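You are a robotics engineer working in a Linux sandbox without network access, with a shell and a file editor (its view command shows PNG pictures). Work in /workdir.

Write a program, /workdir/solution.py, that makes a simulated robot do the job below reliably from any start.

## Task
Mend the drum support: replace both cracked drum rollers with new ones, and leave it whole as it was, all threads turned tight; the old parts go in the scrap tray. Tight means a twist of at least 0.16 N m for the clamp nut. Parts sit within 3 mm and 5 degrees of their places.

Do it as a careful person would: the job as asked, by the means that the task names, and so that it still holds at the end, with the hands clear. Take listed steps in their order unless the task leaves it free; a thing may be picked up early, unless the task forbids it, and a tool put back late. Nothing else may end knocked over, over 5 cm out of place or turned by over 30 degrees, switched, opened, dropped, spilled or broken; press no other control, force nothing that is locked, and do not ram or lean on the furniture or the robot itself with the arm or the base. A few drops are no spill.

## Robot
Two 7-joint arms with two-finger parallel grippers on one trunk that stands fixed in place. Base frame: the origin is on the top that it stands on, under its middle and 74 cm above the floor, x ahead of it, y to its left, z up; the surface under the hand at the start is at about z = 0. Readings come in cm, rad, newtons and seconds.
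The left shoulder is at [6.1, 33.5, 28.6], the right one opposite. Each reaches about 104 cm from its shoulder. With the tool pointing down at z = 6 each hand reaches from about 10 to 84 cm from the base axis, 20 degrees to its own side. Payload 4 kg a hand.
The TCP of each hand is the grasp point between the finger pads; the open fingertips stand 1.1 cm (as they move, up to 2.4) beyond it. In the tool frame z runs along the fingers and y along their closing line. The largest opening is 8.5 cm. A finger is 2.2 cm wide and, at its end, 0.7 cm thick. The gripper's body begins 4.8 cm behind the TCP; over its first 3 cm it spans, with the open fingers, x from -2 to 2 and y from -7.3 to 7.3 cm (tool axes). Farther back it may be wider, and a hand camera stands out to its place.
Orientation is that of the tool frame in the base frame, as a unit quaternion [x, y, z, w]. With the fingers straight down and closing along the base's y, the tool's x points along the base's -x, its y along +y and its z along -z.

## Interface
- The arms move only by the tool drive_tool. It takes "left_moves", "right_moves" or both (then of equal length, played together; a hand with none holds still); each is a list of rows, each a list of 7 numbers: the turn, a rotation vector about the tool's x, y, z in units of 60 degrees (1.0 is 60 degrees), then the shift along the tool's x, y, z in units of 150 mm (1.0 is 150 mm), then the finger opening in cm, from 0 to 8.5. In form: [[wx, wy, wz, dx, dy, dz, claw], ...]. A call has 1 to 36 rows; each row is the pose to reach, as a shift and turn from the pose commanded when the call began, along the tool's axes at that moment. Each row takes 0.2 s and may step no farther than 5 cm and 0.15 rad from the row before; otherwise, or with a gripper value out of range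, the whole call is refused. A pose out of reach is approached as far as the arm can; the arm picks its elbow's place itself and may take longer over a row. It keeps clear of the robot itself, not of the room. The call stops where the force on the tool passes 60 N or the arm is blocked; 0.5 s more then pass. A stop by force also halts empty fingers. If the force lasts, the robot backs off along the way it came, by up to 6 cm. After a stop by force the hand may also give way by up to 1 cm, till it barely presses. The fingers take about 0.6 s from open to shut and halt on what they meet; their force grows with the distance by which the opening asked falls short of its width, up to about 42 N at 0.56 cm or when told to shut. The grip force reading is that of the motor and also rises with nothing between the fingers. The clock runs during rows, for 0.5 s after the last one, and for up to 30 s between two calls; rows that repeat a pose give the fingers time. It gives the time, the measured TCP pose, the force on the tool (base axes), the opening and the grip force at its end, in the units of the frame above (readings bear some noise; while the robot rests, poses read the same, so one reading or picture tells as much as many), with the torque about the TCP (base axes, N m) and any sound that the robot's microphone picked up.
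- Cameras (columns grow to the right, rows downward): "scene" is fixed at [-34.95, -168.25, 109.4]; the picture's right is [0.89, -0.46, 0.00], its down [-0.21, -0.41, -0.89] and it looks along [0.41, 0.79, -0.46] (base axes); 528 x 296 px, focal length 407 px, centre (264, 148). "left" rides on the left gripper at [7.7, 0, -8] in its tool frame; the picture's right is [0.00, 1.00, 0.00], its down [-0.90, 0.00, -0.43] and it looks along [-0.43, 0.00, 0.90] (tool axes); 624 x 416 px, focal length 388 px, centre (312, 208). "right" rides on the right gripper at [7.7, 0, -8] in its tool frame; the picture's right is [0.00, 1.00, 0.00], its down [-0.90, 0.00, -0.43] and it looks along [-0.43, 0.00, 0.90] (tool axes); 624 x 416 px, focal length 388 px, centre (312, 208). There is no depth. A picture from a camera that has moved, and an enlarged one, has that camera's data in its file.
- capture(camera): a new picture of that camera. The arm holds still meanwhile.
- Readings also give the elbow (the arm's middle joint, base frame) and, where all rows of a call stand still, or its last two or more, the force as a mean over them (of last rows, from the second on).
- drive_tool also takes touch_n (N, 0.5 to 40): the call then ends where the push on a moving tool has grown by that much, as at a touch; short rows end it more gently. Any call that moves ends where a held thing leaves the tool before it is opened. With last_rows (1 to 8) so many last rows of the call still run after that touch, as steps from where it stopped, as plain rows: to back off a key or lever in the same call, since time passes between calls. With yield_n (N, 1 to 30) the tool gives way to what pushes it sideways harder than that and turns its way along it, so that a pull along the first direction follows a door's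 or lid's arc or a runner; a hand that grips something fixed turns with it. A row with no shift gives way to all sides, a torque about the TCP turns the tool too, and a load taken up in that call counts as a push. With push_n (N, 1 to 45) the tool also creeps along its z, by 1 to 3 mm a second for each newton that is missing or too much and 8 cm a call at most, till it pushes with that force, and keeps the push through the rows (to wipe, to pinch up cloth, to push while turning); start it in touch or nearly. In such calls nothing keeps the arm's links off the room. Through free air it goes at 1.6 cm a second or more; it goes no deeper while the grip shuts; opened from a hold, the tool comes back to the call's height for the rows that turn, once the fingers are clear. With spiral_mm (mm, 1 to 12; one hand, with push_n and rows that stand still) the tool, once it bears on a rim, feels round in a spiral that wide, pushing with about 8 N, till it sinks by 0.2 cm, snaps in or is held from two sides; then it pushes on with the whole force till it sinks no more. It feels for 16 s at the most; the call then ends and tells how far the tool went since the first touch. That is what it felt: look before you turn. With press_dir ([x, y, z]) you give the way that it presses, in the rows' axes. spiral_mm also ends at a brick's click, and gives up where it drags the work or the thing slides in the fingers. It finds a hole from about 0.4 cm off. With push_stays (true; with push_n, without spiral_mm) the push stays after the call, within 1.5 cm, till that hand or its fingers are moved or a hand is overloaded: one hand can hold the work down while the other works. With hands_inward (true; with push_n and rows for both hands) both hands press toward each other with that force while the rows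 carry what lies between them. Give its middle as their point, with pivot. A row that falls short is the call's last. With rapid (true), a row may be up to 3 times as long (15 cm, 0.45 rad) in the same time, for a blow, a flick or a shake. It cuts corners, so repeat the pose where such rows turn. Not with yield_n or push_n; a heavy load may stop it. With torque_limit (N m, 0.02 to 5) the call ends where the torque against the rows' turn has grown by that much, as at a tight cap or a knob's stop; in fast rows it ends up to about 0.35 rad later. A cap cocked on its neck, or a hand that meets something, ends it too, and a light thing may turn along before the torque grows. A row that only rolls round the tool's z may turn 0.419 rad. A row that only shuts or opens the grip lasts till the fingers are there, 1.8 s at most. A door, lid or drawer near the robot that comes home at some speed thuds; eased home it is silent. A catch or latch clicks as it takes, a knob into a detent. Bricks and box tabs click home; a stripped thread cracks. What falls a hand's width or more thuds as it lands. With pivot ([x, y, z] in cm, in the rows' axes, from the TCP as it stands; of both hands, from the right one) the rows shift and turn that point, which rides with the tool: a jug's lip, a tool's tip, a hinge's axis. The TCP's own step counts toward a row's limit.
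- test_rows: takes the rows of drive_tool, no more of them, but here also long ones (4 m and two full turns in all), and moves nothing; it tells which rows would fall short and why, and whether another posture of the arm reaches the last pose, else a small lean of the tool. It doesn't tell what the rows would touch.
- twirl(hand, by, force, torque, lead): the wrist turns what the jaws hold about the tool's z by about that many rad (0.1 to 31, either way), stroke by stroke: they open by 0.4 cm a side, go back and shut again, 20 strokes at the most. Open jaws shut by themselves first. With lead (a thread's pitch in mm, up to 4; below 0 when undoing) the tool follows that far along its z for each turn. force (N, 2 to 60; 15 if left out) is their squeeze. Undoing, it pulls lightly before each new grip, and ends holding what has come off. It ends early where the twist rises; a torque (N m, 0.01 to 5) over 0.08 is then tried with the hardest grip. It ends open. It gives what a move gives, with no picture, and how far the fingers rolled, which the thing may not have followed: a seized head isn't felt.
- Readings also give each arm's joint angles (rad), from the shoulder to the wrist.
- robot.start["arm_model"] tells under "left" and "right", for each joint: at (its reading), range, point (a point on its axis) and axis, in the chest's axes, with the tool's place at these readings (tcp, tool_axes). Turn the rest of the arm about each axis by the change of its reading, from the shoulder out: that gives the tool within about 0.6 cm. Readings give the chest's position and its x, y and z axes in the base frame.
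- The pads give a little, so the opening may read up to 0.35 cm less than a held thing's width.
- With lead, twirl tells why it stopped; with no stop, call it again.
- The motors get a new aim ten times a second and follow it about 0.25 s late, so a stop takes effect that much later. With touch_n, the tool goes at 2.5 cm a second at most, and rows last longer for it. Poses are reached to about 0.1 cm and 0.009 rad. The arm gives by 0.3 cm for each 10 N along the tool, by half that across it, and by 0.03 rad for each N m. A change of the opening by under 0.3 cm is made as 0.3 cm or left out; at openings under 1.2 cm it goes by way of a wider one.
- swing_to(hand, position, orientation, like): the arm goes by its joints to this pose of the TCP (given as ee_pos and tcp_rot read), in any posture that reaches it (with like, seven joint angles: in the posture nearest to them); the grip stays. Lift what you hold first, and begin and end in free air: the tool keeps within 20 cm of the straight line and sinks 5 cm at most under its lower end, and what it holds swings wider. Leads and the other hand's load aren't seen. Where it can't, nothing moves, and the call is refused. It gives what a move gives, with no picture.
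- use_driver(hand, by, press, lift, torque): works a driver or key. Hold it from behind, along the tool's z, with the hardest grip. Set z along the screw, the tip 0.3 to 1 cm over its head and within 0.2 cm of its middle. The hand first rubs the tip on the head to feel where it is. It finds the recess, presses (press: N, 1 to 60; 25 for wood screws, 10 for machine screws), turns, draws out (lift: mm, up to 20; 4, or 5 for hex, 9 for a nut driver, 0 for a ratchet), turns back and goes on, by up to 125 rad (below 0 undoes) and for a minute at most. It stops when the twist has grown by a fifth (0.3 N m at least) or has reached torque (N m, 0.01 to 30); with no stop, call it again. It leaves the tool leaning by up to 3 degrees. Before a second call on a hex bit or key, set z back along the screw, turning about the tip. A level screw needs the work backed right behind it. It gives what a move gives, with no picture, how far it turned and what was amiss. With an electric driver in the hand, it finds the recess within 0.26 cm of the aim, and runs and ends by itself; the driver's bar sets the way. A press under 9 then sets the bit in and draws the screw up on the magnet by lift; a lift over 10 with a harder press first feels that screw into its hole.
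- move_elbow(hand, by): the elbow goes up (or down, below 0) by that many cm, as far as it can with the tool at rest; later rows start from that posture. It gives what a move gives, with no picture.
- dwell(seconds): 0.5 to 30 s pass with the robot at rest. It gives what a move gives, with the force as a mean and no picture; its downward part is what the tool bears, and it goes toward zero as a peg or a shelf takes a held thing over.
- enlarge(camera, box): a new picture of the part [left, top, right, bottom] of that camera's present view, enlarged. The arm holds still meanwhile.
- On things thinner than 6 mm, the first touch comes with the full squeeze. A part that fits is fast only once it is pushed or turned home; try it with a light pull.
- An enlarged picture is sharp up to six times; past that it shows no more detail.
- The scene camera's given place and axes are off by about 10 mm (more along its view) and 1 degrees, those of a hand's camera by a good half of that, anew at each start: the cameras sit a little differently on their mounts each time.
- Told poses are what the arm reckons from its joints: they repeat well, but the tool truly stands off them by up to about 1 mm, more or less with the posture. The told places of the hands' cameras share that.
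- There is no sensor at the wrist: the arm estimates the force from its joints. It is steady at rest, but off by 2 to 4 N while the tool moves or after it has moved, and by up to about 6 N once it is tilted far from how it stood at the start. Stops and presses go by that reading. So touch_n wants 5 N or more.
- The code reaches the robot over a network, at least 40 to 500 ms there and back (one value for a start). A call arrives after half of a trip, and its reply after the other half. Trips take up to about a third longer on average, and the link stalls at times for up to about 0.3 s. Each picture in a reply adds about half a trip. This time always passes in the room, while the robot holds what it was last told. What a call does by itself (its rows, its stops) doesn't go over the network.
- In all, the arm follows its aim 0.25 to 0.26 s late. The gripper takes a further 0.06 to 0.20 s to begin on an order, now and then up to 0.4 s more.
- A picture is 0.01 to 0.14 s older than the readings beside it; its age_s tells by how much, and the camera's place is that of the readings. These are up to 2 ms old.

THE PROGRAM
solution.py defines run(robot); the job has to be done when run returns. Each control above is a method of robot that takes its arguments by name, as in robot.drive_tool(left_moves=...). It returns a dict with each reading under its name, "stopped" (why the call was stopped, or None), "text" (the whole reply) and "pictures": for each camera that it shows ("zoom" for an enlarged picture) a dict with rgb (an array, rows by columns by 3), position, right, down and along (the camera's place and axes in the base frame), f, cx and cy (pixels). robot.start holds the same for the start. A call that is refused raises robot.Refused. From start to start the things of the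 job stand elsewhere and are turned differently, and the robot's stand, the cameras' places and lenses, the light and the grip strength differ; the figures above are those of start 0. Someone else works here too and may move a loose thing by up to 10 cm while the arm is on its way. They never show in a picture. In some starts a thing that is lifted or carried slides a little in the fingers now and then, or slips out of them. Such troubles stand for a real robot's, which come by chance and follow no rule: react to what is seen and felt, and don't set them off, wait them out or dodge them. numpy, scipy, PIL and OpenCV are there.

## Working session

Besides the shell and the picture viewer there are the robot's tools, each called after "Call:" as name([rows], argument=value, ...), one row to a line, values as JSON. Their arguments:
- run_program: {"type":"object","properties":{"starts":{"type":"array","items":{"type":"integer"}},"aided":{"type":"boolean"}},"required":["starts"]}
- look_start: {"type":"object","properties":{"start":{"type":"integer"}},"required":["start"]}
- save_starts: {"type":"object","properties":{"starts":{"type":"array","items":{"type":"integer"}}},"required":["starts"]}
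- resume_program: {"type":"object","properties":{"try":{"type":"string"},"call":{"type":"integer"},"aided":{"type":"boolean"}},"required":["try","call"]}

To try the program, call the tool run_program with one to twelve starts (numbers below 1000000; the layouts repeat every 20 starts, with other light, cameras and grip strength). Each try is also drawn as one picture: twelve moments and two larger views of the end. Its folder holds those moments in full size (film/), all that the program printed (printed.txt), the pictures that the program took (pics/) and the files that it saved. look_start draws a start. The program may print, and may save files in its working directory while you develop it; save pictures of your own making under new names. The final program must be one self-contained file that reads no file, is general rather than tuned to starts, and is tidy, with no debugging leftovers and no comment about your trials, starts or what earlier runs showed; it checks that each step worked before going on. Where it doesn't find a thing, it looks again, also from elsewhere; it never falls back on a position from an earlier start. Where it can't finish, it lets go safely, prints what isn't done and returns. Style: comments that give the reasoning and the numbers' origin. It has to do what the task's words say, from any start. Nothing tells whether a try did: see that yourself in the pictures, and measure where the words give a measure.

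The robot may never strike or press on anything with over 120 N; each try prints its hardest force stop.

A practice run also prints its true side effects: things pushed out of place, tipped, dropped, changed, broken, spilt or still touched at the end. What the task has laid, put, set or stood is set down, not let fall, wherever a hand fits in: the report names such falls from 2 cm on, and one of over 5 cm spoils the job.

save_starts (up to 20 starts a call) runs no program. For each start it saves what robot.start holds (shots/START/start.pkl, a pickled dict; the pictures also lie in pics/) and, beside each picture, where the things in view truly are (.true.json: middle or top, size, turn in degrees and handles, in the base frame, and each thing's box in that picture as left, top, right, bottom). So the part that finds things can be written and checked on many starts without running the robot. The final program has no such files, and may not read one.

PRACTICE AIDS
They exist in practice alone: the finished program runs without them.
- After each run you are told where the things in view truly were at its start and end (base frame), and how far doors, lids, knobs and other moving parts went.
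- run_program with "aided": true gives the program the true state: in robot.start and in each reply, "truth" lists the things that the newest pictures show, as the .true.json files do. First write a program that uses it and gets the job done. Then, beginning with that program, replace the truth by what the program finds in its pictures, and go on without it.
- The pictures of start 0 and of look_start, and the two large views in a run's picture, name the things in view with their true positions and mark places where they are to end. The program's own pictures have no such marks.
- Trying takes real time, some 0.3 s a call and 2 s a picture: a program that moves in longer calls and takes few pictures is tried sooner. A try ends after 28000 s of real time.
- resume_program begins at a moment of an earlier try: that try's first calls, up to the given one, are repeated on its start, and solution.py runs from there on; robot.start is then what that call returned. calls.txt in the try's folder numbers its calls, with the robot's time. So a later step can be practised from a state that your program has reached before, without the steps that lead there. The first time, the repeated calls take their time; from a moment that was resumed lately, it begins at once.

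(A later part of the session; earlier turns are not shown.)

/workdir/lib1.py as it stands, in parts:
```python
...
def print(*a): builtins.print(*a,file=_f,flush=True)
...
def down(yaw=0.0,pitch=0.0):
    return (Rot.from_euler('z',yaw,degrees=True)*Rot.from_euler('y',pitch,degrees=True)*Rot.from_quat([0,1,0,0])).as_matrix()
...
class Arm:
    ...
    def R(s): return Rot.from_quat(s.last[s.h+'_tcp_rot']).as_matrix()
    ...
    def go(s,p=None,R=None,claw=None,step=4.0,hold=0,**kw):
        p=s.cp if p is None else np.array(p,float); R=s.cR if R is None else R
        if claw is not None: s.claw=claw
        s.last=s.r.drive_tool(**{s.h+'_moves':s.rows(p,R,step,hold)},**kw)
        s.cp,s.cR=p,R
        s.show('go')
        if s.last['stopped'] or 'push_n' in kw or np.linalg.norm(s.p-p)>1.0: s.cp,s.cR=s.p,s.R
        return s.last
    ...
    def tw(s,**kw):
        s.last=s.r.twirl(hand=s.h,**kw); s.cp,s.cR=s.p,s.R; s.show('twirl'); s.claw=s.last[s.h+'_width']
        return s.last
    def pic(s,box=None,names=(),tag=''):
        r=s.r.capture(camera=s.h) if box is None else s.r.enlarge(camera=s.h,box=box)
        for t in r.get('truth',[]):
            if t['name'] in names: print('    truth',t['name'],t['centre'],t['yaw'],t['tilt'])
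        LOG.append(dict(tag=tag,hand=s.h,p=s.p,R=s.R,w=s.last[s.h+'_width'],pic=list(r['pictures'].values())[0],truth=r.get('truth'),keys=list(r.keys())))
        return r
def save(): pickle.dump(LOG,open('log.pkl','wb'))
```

```bash
cd /workdir; cat > lg.sh <<'E'
sed 's/ M \[[^]]*\]//; s/ J \[[^]]*\]//; s/stopped: stopped in row/STOP/; s/the force on the tool changed by as much as was asked.*/touch/' $1 | cut -c1-170
E
sh lg.sh runs/006_start0/log.txt | sed 's/ e \[[^]]*\] \[[^]]*\]//'
cat > showlog.py <<'E'
import sys,pickle,numpy as np,cv2
L=pickle.load(open(sys.argv[1],'rb')); out=sys.argv[2]; cols=int(sys.argv[3]);W=int(sys.argv[4])
idx=eval(sys.argv[5]) if len(sys.argv)>5 else range(len(L))
ims=[]
for i in idx:
    if i>=len(L): break
    im=L[i]['pic']['rgb'][:,:,::-1];h,w=im.shape[:2]
    im=cv2.resize(im,(W,int(h*W/w)),interpolation=cv2.INTER_AREA if W<w else cv2.INTER_CUBIC)
    cv2.putText(im,f"{i} {L[i]['tag']}",(4,14),0,0.5,(0,255,255),1);ims.append(im)
rows=[]
for i in range(0,len(ims),cols):
    r=ims[i:i+cols];H=max(x.shape[0] for x in r)
    r=[np.pad(x,((0,H-x.shape[0]),(0,0),(0,0))) for x in r]+[np.zeros((H,W,3),np.uint8)]*(cols-len(r))
    rows.append(np.hstack(r))
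cv2.imwrite(out,np.vstack(rows))
E
python3 showlog.py runs/006_start0/log.pkl v/a.png 5 380 "range(0,25)"
```

```text
go r t 479.3 p [55.06, 0.02, 15.11] F [-0.5, 1.5, -0.9] w 4.49 g 0.0 []
go r t 480.5 p [55.02, -0.0, 10.33] F [0.1, 2.3, 2.0] w 4.49 g 0.0 []
go r t 481.9 p [55.01, -0.01, 10.43] F [0.7, 0.9, 2.0] w 2.61 g 42.1 []
go r t 484.4 p [55.0, 0.01, 14.41] F [0.3, 0.7, 0.2] w 2.61 g 42.0 []
    truth tie bar [55.0, 0.0, 12.6] -90.0 0
go r t 486.1 p [35.03, -0.08, 14.37] F [0.9, 1.0, 0.5] w 2.61 g 42.0 []
go r t 487.5 p [35.03, -0.03, 4.05] F [-0.7, 1.2, -0.6] w 2.61 g 42.0 []
go r t 489.7 p [35.0, -0.06, 2.39] F [1.8, 0.1, 1.3] w 2.61 g 42.1 ["stopped in row 8 (right hand): touch
go r t 491.1 p [35.0, -0.06, 2.38] F [2.1, 0.8, 1.2] w 4.52 g 0.1 []
    truth tie bar [35.0, 0.0, 0.5] -90.0 0
go r t 492.7 p [34.99, -0.02, 16.05] F [0.5, 0.5, 1.9] w 8.5 g 0.2 []
go r t 495.7 p [35.07, -0.03, 16.03] F [1.6, 2.3, 2.9] w 8.5 g 0.1 []
go r t 497.8 p [55.09, -9.98, 14.91] F [0.4, 2.1, 0.8] w 4.52 g 0.1 []
go r t 499.1 p [55.11, -9.93, 9.45] F [0.4, 2.3, 2.1] w 4.52 g 0.0 []
go r t 500.3 p [55.07, -9.97, 9.43] F [2.1, 0.2, 2.8] w 2.18 g 42.2 []
go r t 503.1 p [55.1, -9.96, 14.42] F [1.4, 1.0, 0.0] w 2.18 g 42.1 []
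    truth axle spacer [55.0, 10.0, 7.5] -90.0 0
    truth axle spacer [55.0, -9.9, 12.5] -90.0 0
go r t 505.0 p [42.09, -21.99, 14.98] F [1.0, 1.7, 2.6] w 2.18 g 41.7 []
go r t 506.2 p [42.09, -21.99, 3.37] F [0.6, 1.1, 1.7] w 2.18 g 42.1 []
go r t 507.8 p [42.12, -21.95, 2.64] F [1.2, 0.8, 2.5] w 2.18 g 42.1 ["stopped in row 5 (right hand): touch
go r t 509.0 p [42.12, -21.95, 2.63] F [1.2, 0.8, 2.3] w 4.49 g 0.1 []
go r t 510.0 p [42.06, -22.01, 8.06] F [0.1, 2.3, 2.1] w 8.46 g 0.0 []
    truth axle spacer [55.0, 10.0, 7.5] -90.0 0
    truth axle spacer [42.0, -21.9, 0.7] -90.0 0
go r t 511.5 p [41.96, -21.98, 15.01] F [0.4, 1.8, 2.1] w 8.46 g 0.0 []
go r t 513.1 p [54.99, -10.08, 15.01] F [1.7, 0.3, 0.3] w 8.46 g 0.1 []
go r t 514.7 p [55.01, -10.06, 6.6] F [-1.3, 0.5, 1.6] w 8.46 g 0.1 []
go r t 516.6 p [55.01, -10.07, 6.62] F [-1.2, 0.9, 1.9] w 5.81 g 41.3 []
go r t 520.8 p [54.97, -10.1, 15.17] F [1.5, 0.9, 0.7] w 5.81 g 41.4 []
    truth tie bar [35.0, 0.0, 0.5] -90.0 0
    truth drum roller [44.9, 5.1, 1.5] -126.0 0
    truth axle spacer [55.0, 10.0, 7.5] -90.0 0
    truth drum roller [72.4, 27.6, 1.5] 19.0 0
    truth clamp nut [42.1, 16.0, 0.8] 92.0 0
    truth cracked drum roller [55.0, 10.0, 5.3] -90.0 0
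    truth cracked drum roller [55.0, -10.0, 13.8] -90.0 0
go r t 522.5 p [51.0, -29.04, 15.06] F [1.3, 2.2, 1.2] w 5.81 g 41.9 []
go r t 524.5 p [51.07, -29.11, 4.56] F [1.4, 0.9, 1.3] w 5.81 g 41.4 []
go r t 526.6 p [51.09, -29.15, 3.26] F [1.1, 1.8, 2.5] w 5.81 g 41.8 ["stopped in row 7 (right hand): touch
go r t 528.7 p [50.98, -29.08, 3.25] F [1.2, 1.2, 0.5] w 7.49 g 0.2 []
go r t 530.1 p [50.93, -28.91, 14.97] F [0.5, 0.7, 1.6] w 8.46 g 0.1 []
go r t 531.7 p [54.94, -9.84, 15.0] F [0.3, 1.6, 1.1] w 8.46 g 0.0 []
go r t 533.6 p [45.88, -9.9, 15.94] F [-0.1, 0.7, 0.6] w 8.46 g 0.1 []
go r t 535.6 p [45.9, -9.86, 10.95] F [0.5, 0.5, 1.2] w 8.46 g 0.1 []
go r t 538.7 p [45.86, -9.91, 18.04] F [0.5, 0.8, 1.7] w 8.46 g 0.1 []
go r t 540.3 p [44.86, 5.3, 11.96] F [1.5, 1.1, 1.0] w 8.46 g 0.1 []
go r t 541.5 p [44.86, 5.26, 2.78] F [0.3, 1.3, 0.5] w 8.46 g 0.0 []
go r t 543.4 p [44.84, 5.22, 2.79] F [-0.5, 2.7, 0.7] w 5.69 g 41.7 []
go r t 545.1 p [44.82, 5.18, 15.02] F [1.1, 0.4, 0.8] w 5.69 g 41.4 []
go r t 546.7 p [54.92, -9.91, 14.97] F [0.6, 1.9, -0.7] w 5.69 g 41.8 []
    truth tie bar [35.0, 0.0, 0.5] -90.0 0
    truth drum roller [55.1, -9.9, 13.7] -126.0 0
    truth axle spacer [55.0, 10.0, 7.5] -90.0 0
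    truth drum roller [72.4, 27.6, 1.5] 19.0 0
    truth clamp nut [42.1, 16.0, 0.8] 92.0 0
    truth cracked drum roller [55.0, 10.0, 5.3] -90.0 0
    truth cracked drum roller [51.1, -29.1, 1.9] -90.0 0
roller off 0.45
go r t 547.7 p [55.33, -9.9, 14.6] F [-0.8, 0.7, 1.1] w 5.69 g 41.0 []
go r t 549.3 p [55.33, -9.89, 13.9] F [-0.2, 0.8, 3.6] w 5.69 g 41.7 ["stopped in row 5 (right hand): touch
    truth drum roller [55.5, -9.9, 12.6] -126.0 0
    truth drum roller [72.4, 27.6, 1.5] 19.0 0
go r t 550.2 p [55.49, -10.02, 14.59] F [0.2, 0.5, 0.3] w 5.69 g 41.4 []
roller off 0.3
go r t 551.1 p [55.33, -10.05, 14.59] F [1.7, -1.0, -0.6] w 5.69 g 41.8 []
go r t 552.6 p [55.29, -10.02, 13.9] F [0.3, -0.9, 1.3] w 5.69 g 41.7 ["stopped in row 5 (right hand): touch
    truth drum roller [55.4, -10.0, 12.6] -126.0 0
    truth drum roller [72.4, 27.6, 1.5] 19.0 0
go r t 553.6 p [55.41, -10.01, 14.56] F [0.3, 2.5, 0.4] w 5.69 g 41.8 []
roller off 0.15
go r t 554.4 p [55.2, -10.04, 14.58] F [-0.1, 0.9, 1.3] w 5.69 g 41.7 []
go r t 556.0 p [55.2, -9.99, 13.84] F [-0.1, 0.5, 2.5] w 5.69 g 41.8 ["stopped in row 5 (right hand): touch
    truth drum roller [55.3, -10.0, 12.5] -126.0 0
    truth drum roller [72.4, 27.6, 1.5] 19.0 0
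go r t 557.0 p [55.19, -10.02, 14.64] F [0.5, 0.5, 0.5] w 5.69 g 41.5 []
roller off 0
go r t 557.8 p [55.03, -10.04, 14.6] F [-0.5, 2.1, 1.0] w 5.69 g 41.0 []
go r t 561.6 p [55.02, -10.01, 10.65] F [-1.3, 1.0, 2.6] w 5.69 g 41.3 ["stopped in row 16 (right hand): touch
    truth drum roller [55.1, -10.0, 9.4] -126.0 0
    truth drum roller [72.4, 27.6, 1.5] 19.0 0
go r t 563.2 p [55.02, -10.01, 10.65] F [-0.6, 1.1, 2.6] w 8.46 g 0.0 []
go r t 564.2 p [54.98, -10.04, 15.08] F [-0.2, 1.2, 0.5] w 8.46 g 0.1 []
    truth drum roller [55.0, -10.0, 5.3] -132.0 0
    truth drum roller [72.4, 27.6, 1.5] 19.0 0
go r t 565.9 p [41.94, -22.03, 15.0] F [0.8, 1.9, 1.5] w 4.49 g 0.0 []
go r t 567.4 p [41.98, -21.99, 2.61] F [1.0, 1.6, 1.0] w 4.49 g 0.0 []
go r t 568.8 p [41.97, -22.01, 2.64] F [0.7, 0.7, 0.6] w 2.18 g 41.7 []
go r t 570.1 p [41.99, -21.98, 15.07] F [-0.6, 0.6, 1.6] w 2.18 g 42.0 []
go r t 571.9 p [54.97, -10.01, 15.03] F [1.1, -0.3, 2.1] w 2.18 g 42.2 []
    truth axle spacer [55.0, 10.0, 7.5] -90.0 0
    truth axle spacer [55.0, -10.0, 13.1] -90.0 0
spacer off 0.3
go r t 572.9 p [55.25, -10.0, 14.43] F [0.1, 1.8, 1.3] w 2.18 g 41.5 []
go r t 574.5 p [55.27, -10.0, 13.68] F [0.4, 0.6, 2.4] w 2.18 g 42.1 ["stopped in row 5 (right hand): touch
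    truth axle spacer [55.0, 10.0, 7.5] -90.0 0
    truth axle spacer [55.3, -10.0, 11.7] -90.0 0
go r t 575.4 p [55.25, -10.03, 14.4] F [-0.1, 0.4, 0.4] w 2.18 g 41.8 []
spacer off 0.2
go r t 576.2 p [55.25, -10.02, 14.35] F [-0.1, 0.4, 0.4] w 2.18 g 42.1 []
go r t 579.1 p [55.21, -9.96, 11.72] F [0.6, 1.6, 2.2] w 2.18 g 41.7 ["stopped in row 11 (right hand): touch
    truth axle spacer [55.0, 10.0, 7.5] -90.0 0
    truth axle spacer [55.3, -9.9, 9.8] -90.0 0
go r t 580.1 p [55.18, -10.08, 14.5] F [1.2, 0.6, 0.0] w 2.18 g 42.3 []
spacer off 0.1
go r t 580.9 p [55.08, -9.98, 14.46] F [0.3, -0.9, 1.2] w 2.18 g 42.2 []
go r t 584.8 p [55.05, -10.05, 10.47] F [-0.4, 1.1, 1.7] w 2.18 g 41.8 ["stopped in row 16 (right hand): touch
    truth axle spacer [55.0, 10.0, 7.5] -90.0 0
    truth axle spacer [55.1, -10.0, 8.5] -90.0 0
go r t 585.9 p [55.14, -9.94, 14.45] F [0.4, 1.8, 1.6] w 2.18 g 42.7 []
spacer off 0
go r t 586.7 p [54.98, -9.97, 14.42] F [0.5, 1.7, 0.9] w 2.18 g 42.1 []
go r t 591.2 p [55.0, -10.02, 9.45] F [0.0, -0.2, 2.7] w 2.18 g 41.9 ["stopped in row 19 (right hand): touch
    truth axle spacer [55.0, 10.0, 7.5] -90.0 0
    truth axle spacer [55.1, -10.0, 7.5] -90.0 1
go r t 592.8 p [55.07, -9.95, 9.47] F [0.0, -0.1, 0.8] w 4.49 g 0.0 []
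go r t 593.8 p [54.98, -9.96, 15.07] F [2.2, 1.3, 0.5] w 4.49 g 0.1 []
    truth axle spacer [55.0, 10.0, 7.5] -90.0 0
    truth axle spacer [55.1, -10.0, 7.5] -90.0 0
```

View /workdir/v/a.png

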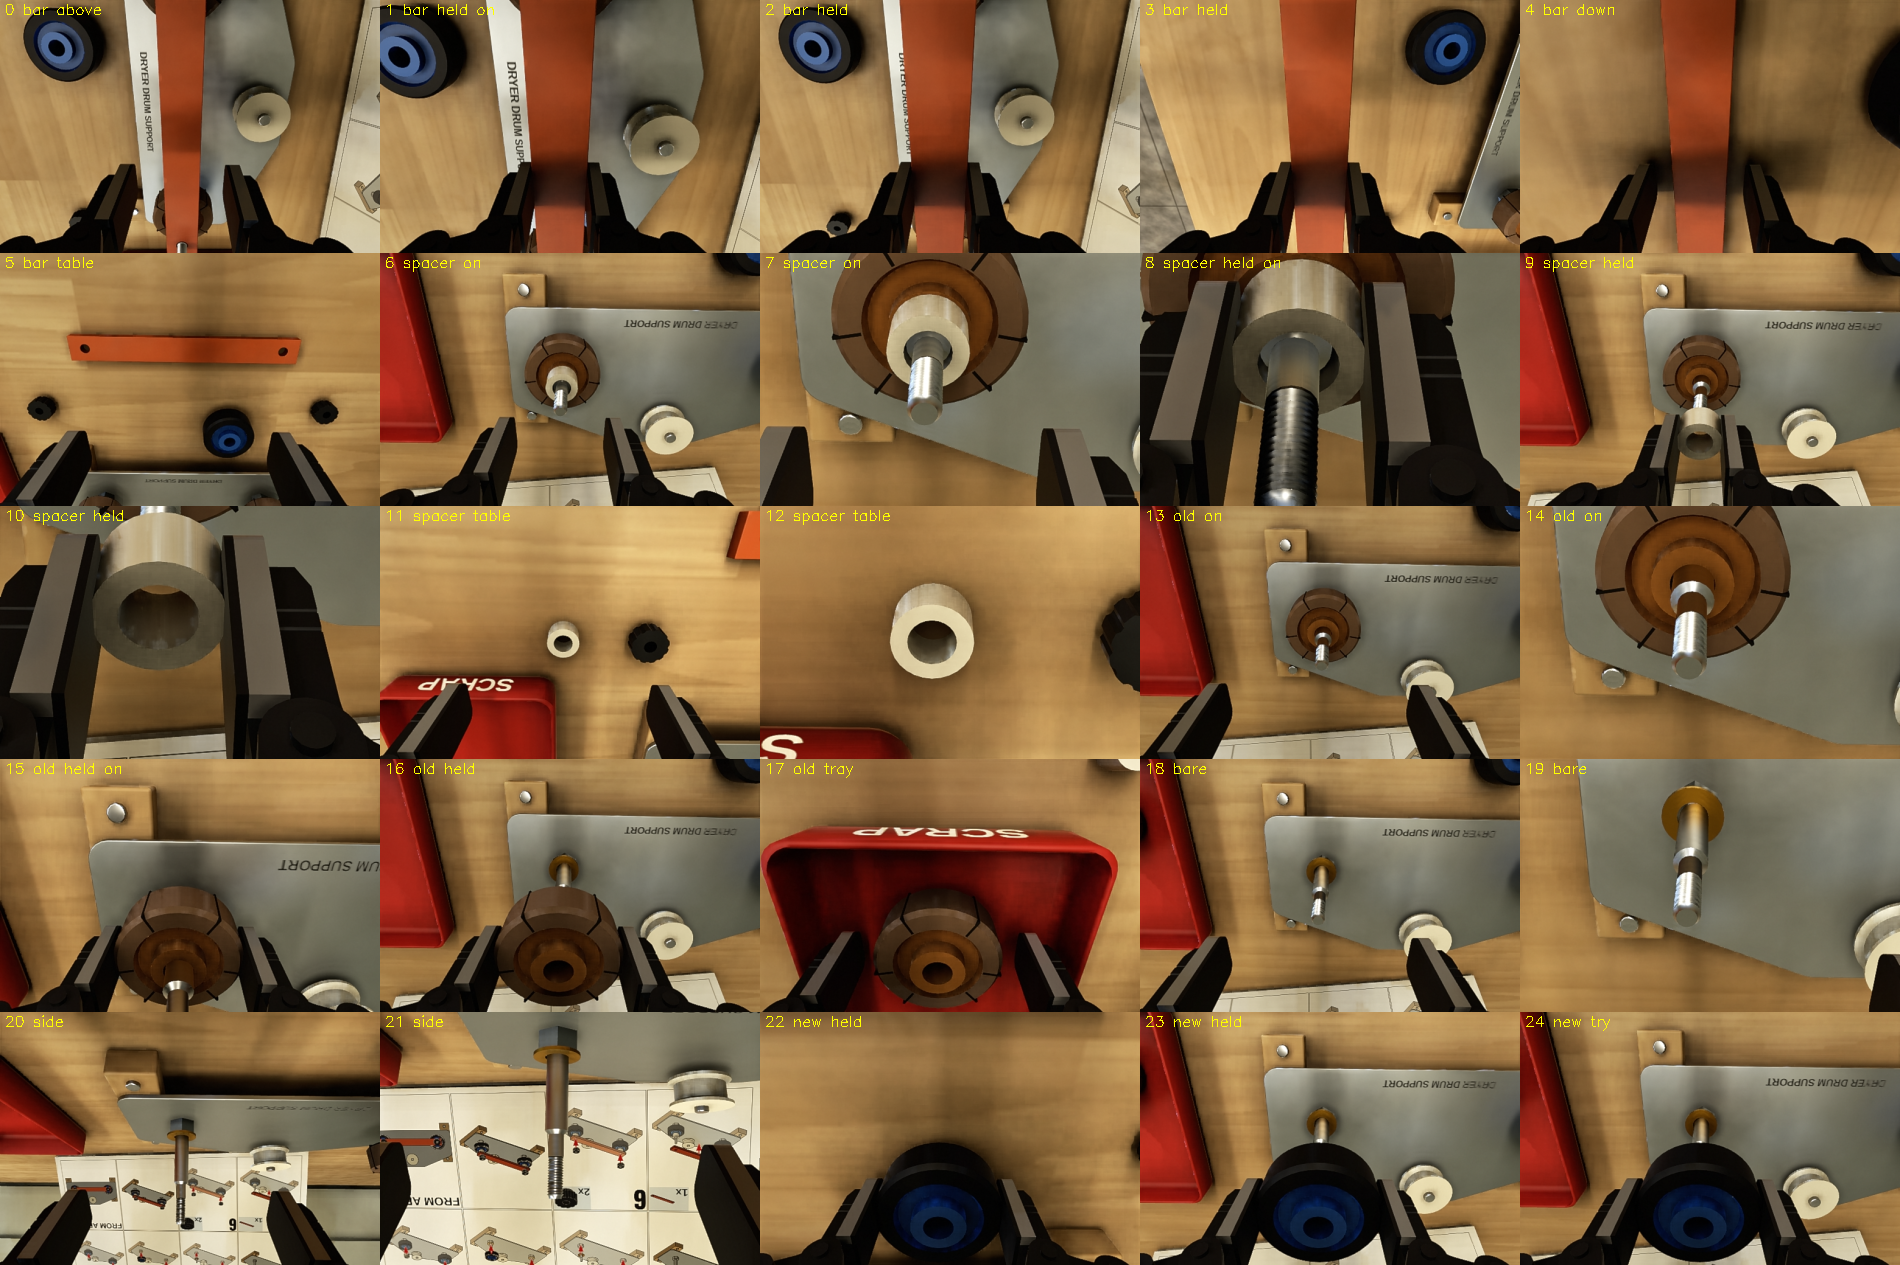

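```bash
cd /workdir; python3 - <<'E'
import pickle,numpy as np
from scipy.spatial.transform import Rotation as Rot
for s in range(20):
    st=pickle.load(open(f'shots/{s}/start.pkl','rb'))
    o=[]
    for h in ('left','right'):
        p=st['pictures'][h];R=Rot.from_quat(st[h+'_tcp_rot']).as_matrix()
        o.append((p['f'],p['cx'],p['cy'],np.round(R.T@(np.array(p['position'])-st[h+'_ee_pos']),2).tolist(),np.round(R.T@p['along'],3).tolist()))
    print(s,o)
L=pickle.load(open('cal0.pkl','rb'));print(L[0]['keys'],L[1]['pic']['rgb'].shape,{k:v for k,v in L[1]['pic'].items() if k!='rgb'})
E
python3 showlog.py cal0.pkl v/a.png 5 300 "range(21,40,2)"
```

```text
0 [(387.6, 312.0, 208.0, [7.58, 0.06, -8.01], [-0.431, 0.0, 0.902]), (387.6, 312.0, 208.0, [7.72, -0.05, -8.08], [-0.431, 0.001, 0.902])]
1 [(387.6, 312.0, 208.0, [7.78, 0.07, -8.05], [-0.43, 0.0, 0.903]), (387.6, 312.0, 208.0, [7.65, -0.02, -8.11], [-0.43, -0.0, 0.903])]
2 [(387.6, 312.0, 208.0, [7.79, -0.09, -8.02], [-0.43, 0.0, 0.903]), (387.6, 312.0, 208.0, [7.67, 0.03, -8.13], [-0.429, -0.0, 0.903])]
3 [(387.6, 312.0, 208.0, [7.56, -0.02, -8.02], [-0.431, -0.001, 0.902]), (387.6, 312.0, 208.0, [7.73, -0.02, -8.1], [-0.431, 0.0, 0.903])]
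4 [(387.6, 312.0, 208.0, [7.77, -0.07, -8.01], [-0.431, -0.001, 0.902]), (387.6, 312.0, 208.0, [7.66, 0.02, -8.11], [-0.43, -0.0, 0.903])]
5 [(387.6, 312.0, 208.0, [7.67, -0.13, -8.05], [-0.43, 0.0, 0.903]), (387.6, 312.0, 208.0, [7.68, 0.02, -8.13], [-0.43, -0.0, 0.903])]
6 [(387.6, 312.0, 208.0, [7.76, 0.1, -8.02], [-0.43, -0.0, 0.903]), (387.6, 312.0, 208.0, [7.67, -0.01, -8.09], [-0.431, -0.001, 0.902])]
7 [(387.6, 312.0, 208.0, [7.76, 0.09, -8.0], [-0.43, 0.001, 0.903]), (387.6, 312.0, 208.0, [7.69, 0.0, -8.08], [-0.429, 0.0, 0.903])]
8 [(387.6, 312.0, 208.0, [7.78, -0.03, -8.05], [-0.43, -0.001, 0.903]), (387.6, 312.0, 208.0, [7.66, 0.05, -8.09], [-0.428, -0.001, 0.904])]
9 [(387.6, 312.0, 208.0, [7.58, 0.07, -8.03], [-0.431, -0.001, 0.903]), (387.6, 312.0, 208.0, [7.71, -0.04, -8.12], [-0.431, -0.0, 0.902])]
10 [(387.6, 312.0, 208.0, [7.8, -0.08, -8.02], [-0.43, 0.0, 0.903]), (387.6, 312.0, 208.0, [7.64, 0.04, -8.08], [-0.43, -0.0, 0.903])]
11 [(387.6, 312.0, 208.0, [7.57, 0.01, -8.04], [-0.43, -0.001, 0.903]), (387.6, 312.0, 208.0, [7.7, 0.0, -8.11], [-0.429, -0.003, 0.903])]
12 [(387.6, 312.0, 208.0, [7.81, 0.05, -7.99], [-0.43, -0.001, 0.903]), (387.6, 312.0, 208.0, [7.67, 0.04, -8.09], [-0.43, -0.001, 0.903])]
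13 [(387.6, 312.0, 208.0, [7.79, 0.02, -8.01], [-0.428, -0.0, 0.904]), (387.6, 312.0, 208.0, [7.67, -0.02, -8.11], [-0.429, 0.0, 0.904])]
14 [(387.6, 312.0, 208.0, [7.72, -0.08, -8.0], [-0.431, -0.002, 0.902]), (387.6, 312.0, 208.0, [7.7, 0.02, -8.05], [-0.43, -0.001, 0.903])]
15 [(387.6, 312.0, 208.0, [7.74, 0.09, -8.02], [-0.43, 0.0, 0.903]), (387.6, 312.0, 208.0, [7.69, -0.04, -8.1], [-0.43, 0.001, 0.903])]
16 [(387.6, 312.0, 208.0, [7.8, -0.05, -8.04], [-0.429, 0.001, 0.903]), (387.6, 312.0, 208.0, [7.68, 0.04, -8.09], [-0.43, 0.002, 0.903])]
17 [(387.6, 312.0, 208.0, [7.53, -0.01, -8.01], [-0.429, 0.001, 0.903]), (387.6, 312.0, 208.0, [7.66, -0.01, -7.98], [-0.43, 0.0, 0.903])]
18 [(387.6, 312.0, 208.0, [7.75, 0.08, -7.99], [-0.43, -0.001, 0.903]), (387.6, 312.0, 208.0, [7.71, 0.0, -8.08], [-0.43, -0.001, 0.903])]
19 [(387.6, 312.0, 208.0, [7.83, 0.01, -8.04], [-0.432, -0.0, 0.902]), (387.6, 312.0, 208.0, [7.68, -0.02, -8.09], [-0.431, 0.0, 0.902])]
['stopped', 'text', 'taken', 'truth', 'pictures'] (416, 624, 3) {'position': array([47.43, 10.02, 30.11]), 'right': array([0.0033, 1.    , 0.0023]), 'down': array([ 0.9021, -0.004 ,  0.4316]), 'along': array([ 4.316e-01,  7.000e-04, -9.021e-01]), 'f': 1550.3, 'cx': 316.0, 'cy': 312.0, 'age_s': 0.042}
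```

View /workdir/v/a.png

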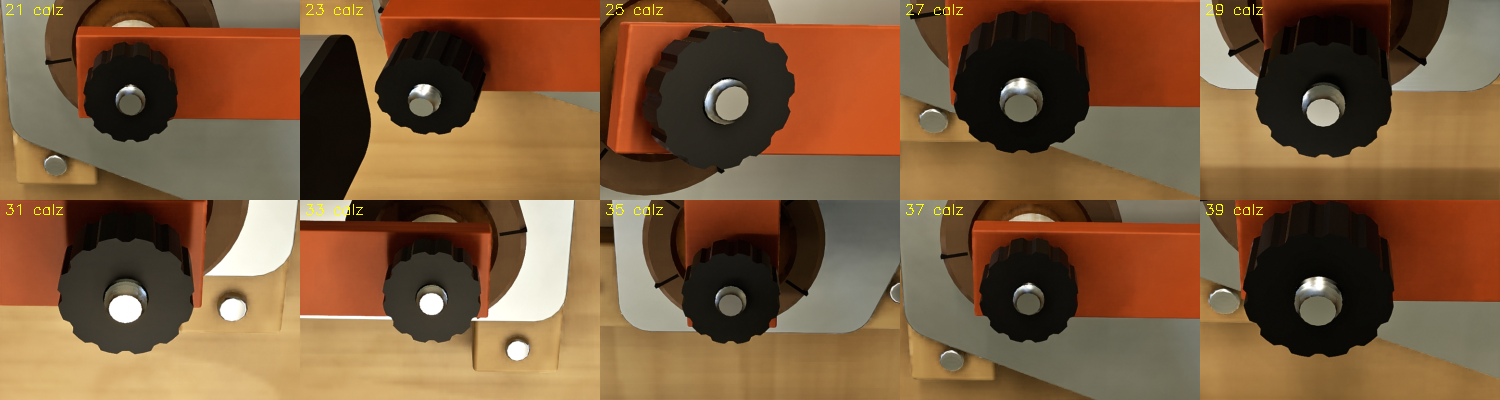

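```bash
cd /workdir; cat > t1.py <<'E'
import pickle,numpy as np,cv2,sys
from scipy.spatial.transform import Rotation as Rot
from scipy.optimize import least_squares
L=pickle.load(open('cal0.pkl','rb'))
def proj(p,P):
    q=P-p['position'];z=q@p['along'];return np.stack([p['cx']+p['f']*(q@p['right'])/z,p['cy']+p['f']*(q@p['down'])/z],-1)
def samp(im,uv):
    sh=uv.shape[:-1];u=uv.reshape(-1,uv.shape[-2],2).astype(np.float32)
    return cv2.remap(im,u[...,0]-0.5,u[...,1]-0.5,cv2.INTER_LINEAR,borderMode=cv2.BORDER_REPLICATE).reshape(*sh,-1)
def tip(p,c,rs=(0.3,)):
    im=np.sqrt(cv2.GaussianBlur(p['rgb'].astype(np.float32),(0,0),1.0))
    a=np.linspace(0,2*np.pi,64,endpoint=False);e=np.stack([np.cos(a),np.sin(a),0*a],1)
    best=None
    for span,st in ((1.2,0.04),(0.06,0.004)):
        g=np.arange(-span,span+1e-6,st);C=c+np.stack([*np.meshgrid(g,g),np.zeros((len(g),)*2)],-1).reshape(-1,1,3)
        res=[]
        for r in rs:
            d=(samp(im,proj(p,C+e*(r-st/2-0.01)))-samp(im,proj(p,C+e*(r+st/2+0.01)))).mean(-1)
            s=np.sqrt(np.abs(d.reshape(-1,16,4).mean(-1))).mean(-1)
            res.append((s.max(),r,C[s.argmax(),0]))
        s,r,c=max(res,key=lambda x:x[0])
    return s,r,c
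obs={'left':[],'right':[]}
for l in L:
    if l['tag']!='calz':continue
    p=l['pic'];y=10 if l['hand']=='left' else -10
    s,r,c=tip(p,np.array([55,y,11.05]),np.arange(0.27,0.34,0.01))
    print(l['hand'],l['p'],np.round(l['R'].T@(p['position']-l['p']),2),np.round(l['R'].T@p['along'],3),round(s,2),round(r,2),np.round(c,2))
    obs[l['hand']].append((l,proj(p,c)))
pickle.dump(obs,open('obs0.pkl','wb'))
for h in obs:
  for mode in ('cam','tcp'):
   for usef in (0,1):
    def res(x):
        o=[]
        for l,uv in obs[h]:
            p=l['pic'];Rc=np.stack([p['right'],p['down'],p['along']],1);pos=p['position']
            if mode=='tcp': pos=l['p']+l['R']@[7.7,0,-8.05]
            pos=pos+Rc@x[:3];Rc=Rc@Rot.from_rotvec(x[3:6]).as_matrix()
            q=Rc.T@([x[6],x[7],11.05]-pos)
            o+=list((q[:2]/q[2]*(1+x[8]*usef)-(uv-[p['cx'],p['cy']])/p['f'])*q[2])
        return np.r_[o,x[:3]*0.03/0.5,x[3:6]*0.03/0.01,x[8]*0.03/0.03]
    s=least_squares(res,np.r_[np.zeros(6),55,10 if h=='left' else -10,0])
    print(h,mode,usef,np.round(s.x,3),'rms',np.sqrt((s.fun[:-7]**2).mean()).round(4))
    if usef: print(np.round(s.fun[:-7],2))
E
python3 t1.py
```

```text
left [55.04  9.95 22.1 ] [ 7.61  0.07 -8.01] [-0.432 -0.     0.902] 1.38 0.32 [55.59 10.06 11.05]
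left [49.   16.01 17.93] [ 7.59  0.07 -7.99] [-0.431 -0.     0.902] 1.52 0.33 [56.19  9.51 11.05]
left [61.07  4.01 18.07] [ 7.61  0.08 -8.  ] [-0.432 -0.     0.902] 1.65 0.33 [55.22 10.55 11.05]
left [55.05  9.86 14.98] [ 7.58  0.09 -8.02] [-0.431 -0.     0.902] 1.66 0.34 [55.91 10.02 11.05]
left [55.13  9.96 15.01] [ 7.72  0.09 -7.99] [-0.43   0.002  0.903] 1.57 0.33 [55.31  9.32 11.05]
left [55.01  9.99 14.97] [ 7.69  0.12 -7.99] [-0.43   0.     0.903] 1.56 0.33 [55.32  9.29 11.05]
left [54.91  9.99 19.03] [ 7.75  0.13 -7.96] [-0.43   0.001  0.903] 1.38 0.33 [55.29  9.54 11.05]
left [54.8  10.06 18.93] [ 7.7   0.11 -8.05] [-0.43   0.001  0.903] 1.44 0.33 [55.28  9.5  11.05]
left [54.94  9.91 21.08] [ 7.55  0.1  -8.03] [-0.43  -0.002  0.903] 1.4 0.32 [55.7  10.06 11.05]
left [54.99  9.95 13.52] [ 7.63  0.12 -8.01] [-0.432 -0.     0.902] 1.65 0.34 [56.08 10.   11.05]
right [ 55.03 -10.07  22.03] [ 7.71  0.   -8.1 ] [-0.431 -0.001  0.902] 1.3 0.31 [ 55.18 -10.54  11.05]
right [49.05 -4.   18.04] [ 7.72 -0.03 -8.09] [-0.431  0.001  0.902] 1.56 0.31 [ 55.35 -10.87  11.05]
right [ 60.96 -15.98  18.01] [ 7.73 -0.05 -8.11] [-0.431  0.001  0.902] 2.2 0.31 [ 55.06 -10.28  11.05]
right [54.97 -9.92 15.05] [ 7.7  -0.03 -8.09] [-0.431 -0.001  0.902] 1.74 0.32 [ 55.28 -10.59  11.05]
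right [ 55.05 -10.03  15.02] [ 7.72 -0.04 -8.1 ] [-0.429  0.002  0.903] 2.34 0.32 [ 54.46 -10.32  11.05]
right [55.   -9.99 15.06] [ 7.68 -0.04 -8.11] [-0.43  -0.     0.903] 2.41 0.32 [54.71 -9.5  11.05]
right [ 54.96 -10.    21.05] [ 7.73  0.04 -8.1 ] [-0.431 -0.002  0.902] 2.2 0.32 [54.83 -9.48 11.05]
right [ 55.05 -10.01  21.02] [ 7.7  -0.01 -8.09] [-0.428 -0.001  0.904] 1.66 0.31 [ 54.44 -10.17  11.05]
right [ 55.04 -10.03  21.  ] [ 7.73  0.06 -8.12] [-0.431 -0.001  0.902] 1.38 0.31 [ 55.18 -10.57  11.05]
right [55.   -9.97 13.53] [ 7.71 -0.04 -8.12] [-0.431  0.001  0.902] 1.89 0.32 [ 55.34 -10.57  11.05]
left cam 0 [ 1.2900e-01 -4.5200e-01  1.0710e+00  2.0000e-03 -5.0000e-03 -4.0000e-03
  5.5123e+01  1.0087e+01  0.0000e+00] rms 0.0169
left cam 1 [ 1.3100e-01 -4.5500e-01  1.0480e+00  2.0000e-03 -5.0000e-03 -4.0000e-03
  5.5123e+01  1.0088e+01  2.0000e-03] rms 0.0171
[ 0.    0.01  0.01  0.03  0.    0.03 -0.    0.01  0.    0.    0.01 -0.01
 -0.02  0.02  0.01 -0.01  0.   -0.06 -0.01 -0.01]
left tcp 0 [ 1.6100e-01 -4.6500e-01  1.1250e+00  0.0000e+00 -6.0000e-03 -4.0000e-03
  5.5049e+01  1.0008e+01  0.0000e+00] rms 0.0172
left tcp 1 [ 1.6700e-01 -4.7500e-01  1.0560e+00 -0.0000e+00 -6.0000e-03 -4.0000e-03
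  5.5048e+01  1.0009e+01  5.0000e-03] rms 0.0178
[-0.01 -0.01 -0.    0.01 -0.01  0.01 -0.01  0.03 -0.03 -0.01  0.01  0.01
  0.   -0.03  0.01  0.03  0.01 -0.01  0.02 -0.03]
right cam 0 [ 4.2800e-01 -1.6900e-01  5.0300e-01  0.0000e+00  5.0000e-03 -1.0000e-02
  5.5001e+01 -1.0026e+01  0.0000e+00] rms 0.0107
right cam 1 [ 4.3400e-01 -1.7600e-01  4.2600e-01  0.0000e+00  5.0000e-03 -1.0000e-02
  5.5000e+01 -1.0025e+01  5.0000e-03] rms 0.0111
[-0.02 -0.02  0.01  0.01 -0.    0.01  0.01  0.   -0.01 -0.01 -0.01 -0.
  0.    0.    0.01  0.02  0.01 -0.01 -0.   -0.  ]
right tcp 0 [ 3.1000e-01 -1.5400e-01  4.3600e-01  1.0000e-03  1.2000e-02 -9.0000e-03
  5.5008e+01 -1.0020e+01  0.0000e+00] rms 0.0232
right tcp 1 [ 3.0200e-01 -1.4100e-01  5.6100e-01  1.0000e-03  1.3000e-02 -9.0000e-03
  5.5009e+01 -1.0020e+01 -8.0000e-03] rms 0.0222
[-0.03 -0.01 -0.01  0.01 -0.03 -0.    0.02  0.01 -0.01 -0.03 -0.02  0.01
  0.03 -0.02 -0.    0.02  0.06 -0.02 -0.    0.02]
```

```bash
cd /workdir; cp runs/006_start0/log.pkl exp6.pkl; cat lib1.py > solution.py; cat >> solution.py <<'E'
def run(robot):
  try:
    L=Arm(robot,'left');R=Arm(robot,'right')
    H=[208,250,416,389]
    R.go([35,3,15],down(-90),claw=4.5); R.pic(tag='bar above')
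    R.go([35,3,2.55]); R.go(claw=0,hold=1); R.pic(tag='bar gripped',names=['tie bar'])
    R.go([35,3,14.0]); R.go([55,3,14.0]); R.pic(tag='bar hover',names=['tie bar']); R.pic([208,0,416,139],tag='bar hover')
    for off in ([0.2,0],[0,0.2],[0,0.1],[0,0]):
        print('bar off',off)
        R.go([55+off[0],3+off[1],14.0]); R.go([55+off[0],3+off[1],10.0],touch_n=6,step=0.3); R.pic([208,0,416,139],names=['tie bar'],tag='bar try')
        if off==[0,0.2]:
            R.go(push_n=12,spiral_mm=3,hold=2); R.pic([208,0,416,139],names=['tie bar'],tag='bar spiral')
        if any(off): R.go([R.cp[0],R.cp[1],14.0],step=1)
    R.go(push_n=12,hold=4)
    R.go(claw=4.5,hold=1); R.go([55,3,15]); R.pic(names=['tie bar'],tag='bar on')
    R.go([42,-16,15],down(0)); R.go([42,-16,7]); R.pic([232,140,392,300],names=['clamp nut'],tag='nut table')
    R.go([42,-16,2.7]); R.go(claw=0,hold=1); R.pic(H,tag='nut gripped'); R.go([42,-16,15]); R.go([55,-10,15]); R.pic(H,names=['clamp nut'],tag='nut held')
    for off in (0.25,0.15,0.08,0):
        print('nut off',off)
        R.go([55+off,-10,14.3]); R.go([55+off,-10,11.5],touch_n=6,step=0.3); R.pic(H,names=['clamp nut'],tag='nut try')
        if off: R.go([55+off,-10,14.3])
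    R.go(push_n=8,hold=4); R.pic(H,names=['clamp nut'],tag='nut pushed')
    for k in range(6):
        r=R.tw(by=6.28 if k==0 else 31,force=20,lead=1.25,torque=0.3); R.pic(H,names=['clamp nut'],tag='nut turned')
        if r['stopped']: break
    R.go(claw=0,hold=1); R.go(hold=3)
    for k in range(4):
        R.go(R=R.cR@Rot.from_rotvec([0,0,0.01]).as_matrix(),hold=2)
    R.pic(H,names=['clamp nut'],tag='nut turned')
    R.go(claw=4.5,hold=2)
  finally:
    save()
E
```

```text
(no output)
```

Call:
resume_program(try="006_start0", call=148, aided=true)

```text
start 0: the program ran to its end; ended at 866 s after 72 calls; force stops 0; side effects: none; picture: runs/007_start0/film.png
truly, at the start (base frame, cm): tie bar middle [55.0, 0.0, 8.6], turned -90.0 degrees; drum roller middle [44.9, 5.1, 1.5], turned -126.0 degrees; axle spacer middle [55.0, 10.0, 7.5], turned -90.0 degrees; drum roller middle [72.4, 27.6, 1.5], turned 19.0 degrees; axle spacer middle [55.0, -10.0, 7.5], turned -90.0 degrees; clamp nut middle [55.0, 10.0, 9.9], turned -90.0 degrees; clamp nut middle [55.0, -10.0, 9.9], turned -90.0 degrees; cracked drum roller middle [55.0, 10.0, 5.3], turned -90.0 degrees; cracked drum roller middle [55.0, -10.0, 5.3], turned -90.0 degrees; scrap top [55.0, -29.0, 0.4], turned -90.0 degrees; scrap tray middle [55.0, -29.0, 1.5], turned -90.0 degrees; leaflet middle [82.0, -10.6, 13.3], turned -83.0 degrees
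truly, at the end (base frame, cm): tie bar middle [55.0, -0.1, 8.6], turned -90.0 degrees; drum roller middle [55.0, -10.0, 5.3], turned -132.0 degrees; axle spacer middle [55.0, 10.0, 7.5], turned -90.0 degrees; drum roller middle [72.4, 27.6, 1.5], turned 19.0 degrees; axle spacer middle [55.1, -10.0, 7.5], turned -89.0 degrees; clamp nut middle [42.1, 16.0, 0.8], turned 92.0 degrees; clamp nut middle [55.0, -10.0, 9.9], turned -41.0 degrees; cracked drum roller middle [55.0, 10.0, 5.3], turned -90.0 degrees; cracked drum roller middle [51.1, -29.1, 1.9], turned -90.0 degrees; scrap top [55.0, -29.0, 0.4], turned -90.0 degrees; scrap tray middle [55.0, -29.0, 1.5], turned -90.0 degrees; leaflet middle [82.0, -10.6, 13.3], turned -83.0 degrees
```

```bash
cd /workdir; cp runs/007_start0/log.pkl exp7.pkl; sed 's/ J \[[^]]*\]//; s/ e \[[^]]*\] \[[^]]*\]//; s/the force on the tool changed by as much as was asked.*/touch/' runs/007_start0/log.txt | grep -v "42.1, 16.0" | cut -c1-420 | tail -n +6;  python3 showlog.py exp7.pkl v/a.png 6 300 "[0,1,2,3,4,6,9,10,11,12,16,17]"
```

```text
go r t 603.1 p [55.14, 3.01, 13.9] F [0.8, 1.5, -1.0] M [-0.13, 0.13, 0.12] w 2.61 g 42.0 []
    truth tie bar [55.1, 0.0, 11.9] -90.0 0
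bar off [0.2, 0]
go r t 604.2 p [55.26, 3.02, 13.89] F [1.2, 1.4, -0.3] M [-0.09, 0.22, 0.04] w 2.61 g 41.8 []
go r t 605.6 p [55.33, 3.06, 13.53] F [-1.0, 1.0, 3.4] M [-0.48, 0.07, 0.0] w 2.61 g 41.3 ["stopped in row 4 (right hand): touch
    truth tie bar [55.3, 0.0, 11.6] -90.0 0
go r t 606.5 p [55.28, 2.99, 13.97] F [0.7, 1.4, 0.9] M [-0.19, 0.11, 0.0] w 2.61 g 42.3 []
bar off [0, 0.2]
go r t 607.4 p [54.91, 3.17, 14.0] F [2.1, 0.2, -0.5] M [0.03, 0.31, 0.09] w 2.61 g 41.8 []
go r t 610.2 p [54.97, 3.14, 11.53] F [0.3, 0.1, 2.2] M [0.13, 0.11, 0.08] w 2.61 g 41.7 ["stopped in row 11 (right hand): touch
    truth tie bar [55.0, 0.1, 9.6] -90.0 0
go r t 619.2 p [54.93, 2.98, 10.55] F [0.3, 1.0, 3.0] M [0.0, 0.03, 0.06] w 2.61 g 41.7 ['the right tool went since the first touch: [-0.05, -0.14, -0.94]', 'stopped in row 3 (right hand): it sank and bears again, or is held from two sides; the commanded pose is now the measured one']
    truth tie bar [54.9, -0.1, 8.6] -90.0 0
go r t 620.8 p [54.89, 2.96, 14.04] F [0.9, 2.2, -0.3] M [-0.24, 0.11, 0.02] w 2.61 g 41.4 []
bar off [0, 0.1]
go r t 621.6 p [55.0, 3.1, 14.04] F [1.4, 1.5, 0.7] M [-0.14, 0.19, -0.01] w 2.61 g 42.1 []
go r t 625.2 p [55.05, 3.15, 10.58] F [1.1, 2.1, 2.5] M [-0.34, 0.32, 0.02] w 2.61 g 41.6 ["stopped in row 14 (right hand): touch
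    truth tie bar [55.1, 0.1, 8.6] -90.0 0
go r t 626.8 p [55.01, 3.12, 14.0] F [0.5, 2.2, 1.7] M [-0.16, -0.02, 0.06] w 2.61 g 42.2 []
bar off [0, 0]
go r t 627.7 p [54.96, 3.01, 14.04] F [-0.3, 2.3, 1.2] M [-0.22, -0.06, 0.0] w 2.61 g 42.1 []
go r t 631.3 p [54.95, 3.03, 10.56] F [1.7, 2.1, 2.2] M [-0.28, 0.28, 0.17] w 2.61 g 42.5 ["stopped in row 14 (right hand): touch
    truth tie bar [55.0, -0.1, 8.6] -90.0 0
go r t 633.0 p [54.95, 3.04, 10.55] F [0.4, 1.6, 10.4] M [-0.42, 0.36, 0.14] w 2.61 g 41.6 []
go r t 635.1 p [54.94, 3.03, 10.55] F [0.7, 0.8, 1.7] M [-0.11, 0.12, 0.16] w 4.52 g 0.0 []
go r t 636.1 p [54.99, 2.9, 14.28] F [-1.4, 0.8, 1.0] M [0.03, -0.17, 0.05] w 4.52 g 0.1 []
    truth tie bar [55.0, -0.1, 8.6] -90.0 0
go r t 639.2 p [42.01, -16.14, 14.4] F [2.0, 2.6, 0.1] M [-0.33, 0.37, 0.09] w 4.52 g 0.0 []
go r t 640.2 p [42.03, -16.09, 6.33] F [-0.4, 2.3, 1.3] M [-0.3, 0.0, 0.13] w 4.52 g 0.1 []
    truth clamp nut [42.1, -16.0, 0.8] -90.0 0
go r t 641.4 p [41.91, -16.07, 2.18] F [-1.0, 1.5, 7.9] M [-0.24, 0.09, 0.06] w 4.52 g 0.9 []
go r t 643.0 p [42.03, -16.01, 2.38] F [0.4, 2.9, 11.8] M [-0.41, 0.31, 0.03] w 2.61 g 41.8 []
go r t 644.5 p [42.04, -16.08, 14.39] F [1.3, 1.5, 1.4] M [-0.18, 0.16, 0.06] w 2.61 g 41.6 []
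go r t 646.1 p [55.02, -10.08, 14.35] F [1.8, 1.2, -0.4] M [-0.06, 0.29, 0.05] w 2.61 g 41.6 []
    truth clamp nut [55.1, -10.1, 12.8] -90.0 0
nut off 0.25
go r t 647.1 p [55.27, -10.04, 13.66] F [1.2, 1.7, 2.4] M [-0.11, 0.15, 0.17] w 2.61 g 42.2 []
go r t 648.3 p [55.28, -10.12, 13.48] F [0.3, 0.8, 2.1] M [-0.01, 0.12, 0.16] w 2.61 g 41.6 ["stopped in row 3 (right hand): touch
    truth clamp nut [55.4, -10.1, 11.9] -90.0 0
go r t 649.3 p [55.24, -9.99, 14.31] F [0.4, 0.4, 0.7] M [0.02, 0.12, 0.01] w 2.61 g 42.3 []
nut off 0.15
go r t 650.1 p [55.16, -9.91, 14.33] F [1.1, 0.8, 0.3] M [-0.04, 0.26, 0.03] w 2.61 g 41.8 []
go r t 651.8 p [55.16, -10.01, 13.48] F [-0.2, 1.2, 3.0] M [-0.06, 0.01, 0.13] w 2.61 g 42.4 ["stopped in row 6 (right hand): touch
    truth clamp nut [55.2, -10.0, 11.9] -90.0 0
go r t 652.8 p [55.11, -9.89, 14.28] F [1.2, 1.3, 0.7] M [-0.09, 0.24, 0.06] w 2.61 g 41.7 []
nut off 0.08
go r t 653.6 p [55.12, -9.91, 14.27] F [1.2, 1.3, 0.7] M [-0.09, 0.25, 0.07] w 2.61 g 41.6 []
go r t 655.3 p [55.02, -9.99, 13.42] F [-1.4, 2.1, 2.5] M [-0.24, -0.12, 0.03] w 2.61 g 42.1 ["stopped in row 6 (right hand): touch
    truth clamp nut [55.1, -10.0, 11.8] -90.0 0
go r t 656.2 p [55.13, -9.94, 14.34] F [-0.4, 0.6, -0.3] M [-0.05, -0.02, 0.06] w 2.61 g 42.1 []
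nut off 0
go r t 657.0 p [55.01, -9.99, 14.33] F [0.8, 0.0, 1.2] M [0.09, 0.15, 0.03] w 2.61 g 41.8 []
go r t 658.8 p [55.04, -10.01, 13.43] F [0.9, 0.6, 2.9] M [-0.04, 0.17, 0.12] w 2.61 g 42.1 ["stopped in row 6 (right hand): touch
    truth clamp nut [55.1, -10.0, 11.8] -90.0 1
go r t 660.5 p [55.02, -10.01, 13.41] F [-0.8, -0.4, 7.7] M [-0.07, 0.22, 0.12] w 2.61 g 42.0 []
    truth clamp nut [55.1, -10.0, 11.8] -90.0 1
twirl r t 683.1 p [55.06, -9.95, 12.65] F [0.0, 1.9, 1.4] M [-0.27, 0.08, 0.18] w 3.86 g 0.0 ['fingers rolled: 6.283', 'strokes: 3']
    truth clamp nut [55.0, -10.0, 10.7] -90.0 0
twirl r t 745.7 p [55.05, -10.03, 12.47] F [1.1, 1.4, 1.0] M [-0.13, 0.17, 0.11] w 3.86 g 0.1 ['fingers rolled: 15.533', 'strokes: 6']
    truth clamp nut [55.0, -10.0, 10.4] 100.0 0
twirl r t 817.2 p [54.93, -10.0, 12.22] F [0.9, 1.4, 0.3] M [0.01, 0.04, 0.1] w 3.86 g 0.1 ['fingers rolled: 15.708', 'strokes: 6']
    truth clamp nut [55.0, -10.0, 10.1] -81.0 0
twirl r t 856.4 p [54.99, -9.98, 12.11] F [0.5, 1.2, 2.1] M [0.02, 0.13, 0.05] w 3.98 g 0.1 ['fingers rolled: 5.166', 'strokes: 4', 'stopped: the twist at the wrist rose to the torque asked for']
    truth clamp nut [55.0, -10.0, 9.9] -41.0 0
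go r t 857.8 p [54.99, -9.98, 12.11] F [0.5, 1.2, 2.3] M [0.03, 0.12, 0.06] w 2.57 g 41.9 []
go r t 859.2 p [54.99, -9.98, 12.11] F [0.5, 1.2, 2.3] M [0.01, 0.13, 0.06] w 2.57 g 42.3 []
go r t 860.4 p [54.99, -9.98, 12.11] F [0.4, 0.7, 2.2] M [0.06, 0.11, 0.33] w 2.57 g 41.8 []
go r t 861.6 p [55.0, -9.98, 12.11] F [1.0, 0.8, 2.2] M [0.06, 0.21, 0.59] w 2.57 g 41.8 []
go r t 862.8 p [54.99, -9.97, 12.1] F [1.3, 1.8, 2.8] M [-0.12, 0.27, 0.48] w 2.57 g 41.6 []
go r t 864.0 p [54.99, -9.97, 12.1] F [0.7, 1.0, 2.1] M [-0.01, 0.24, 0.5] w 2.57 g 41.8 []
    truth clamp nut [55.0, -10.0, 9.9] -41.0 0
go r t 865.5 p [54.99, -9.97, 12.1] F [0.8, 2.4, 0.9] M [-0.29, 0.15, 0.11] w 4.56 g 0.2 []
```

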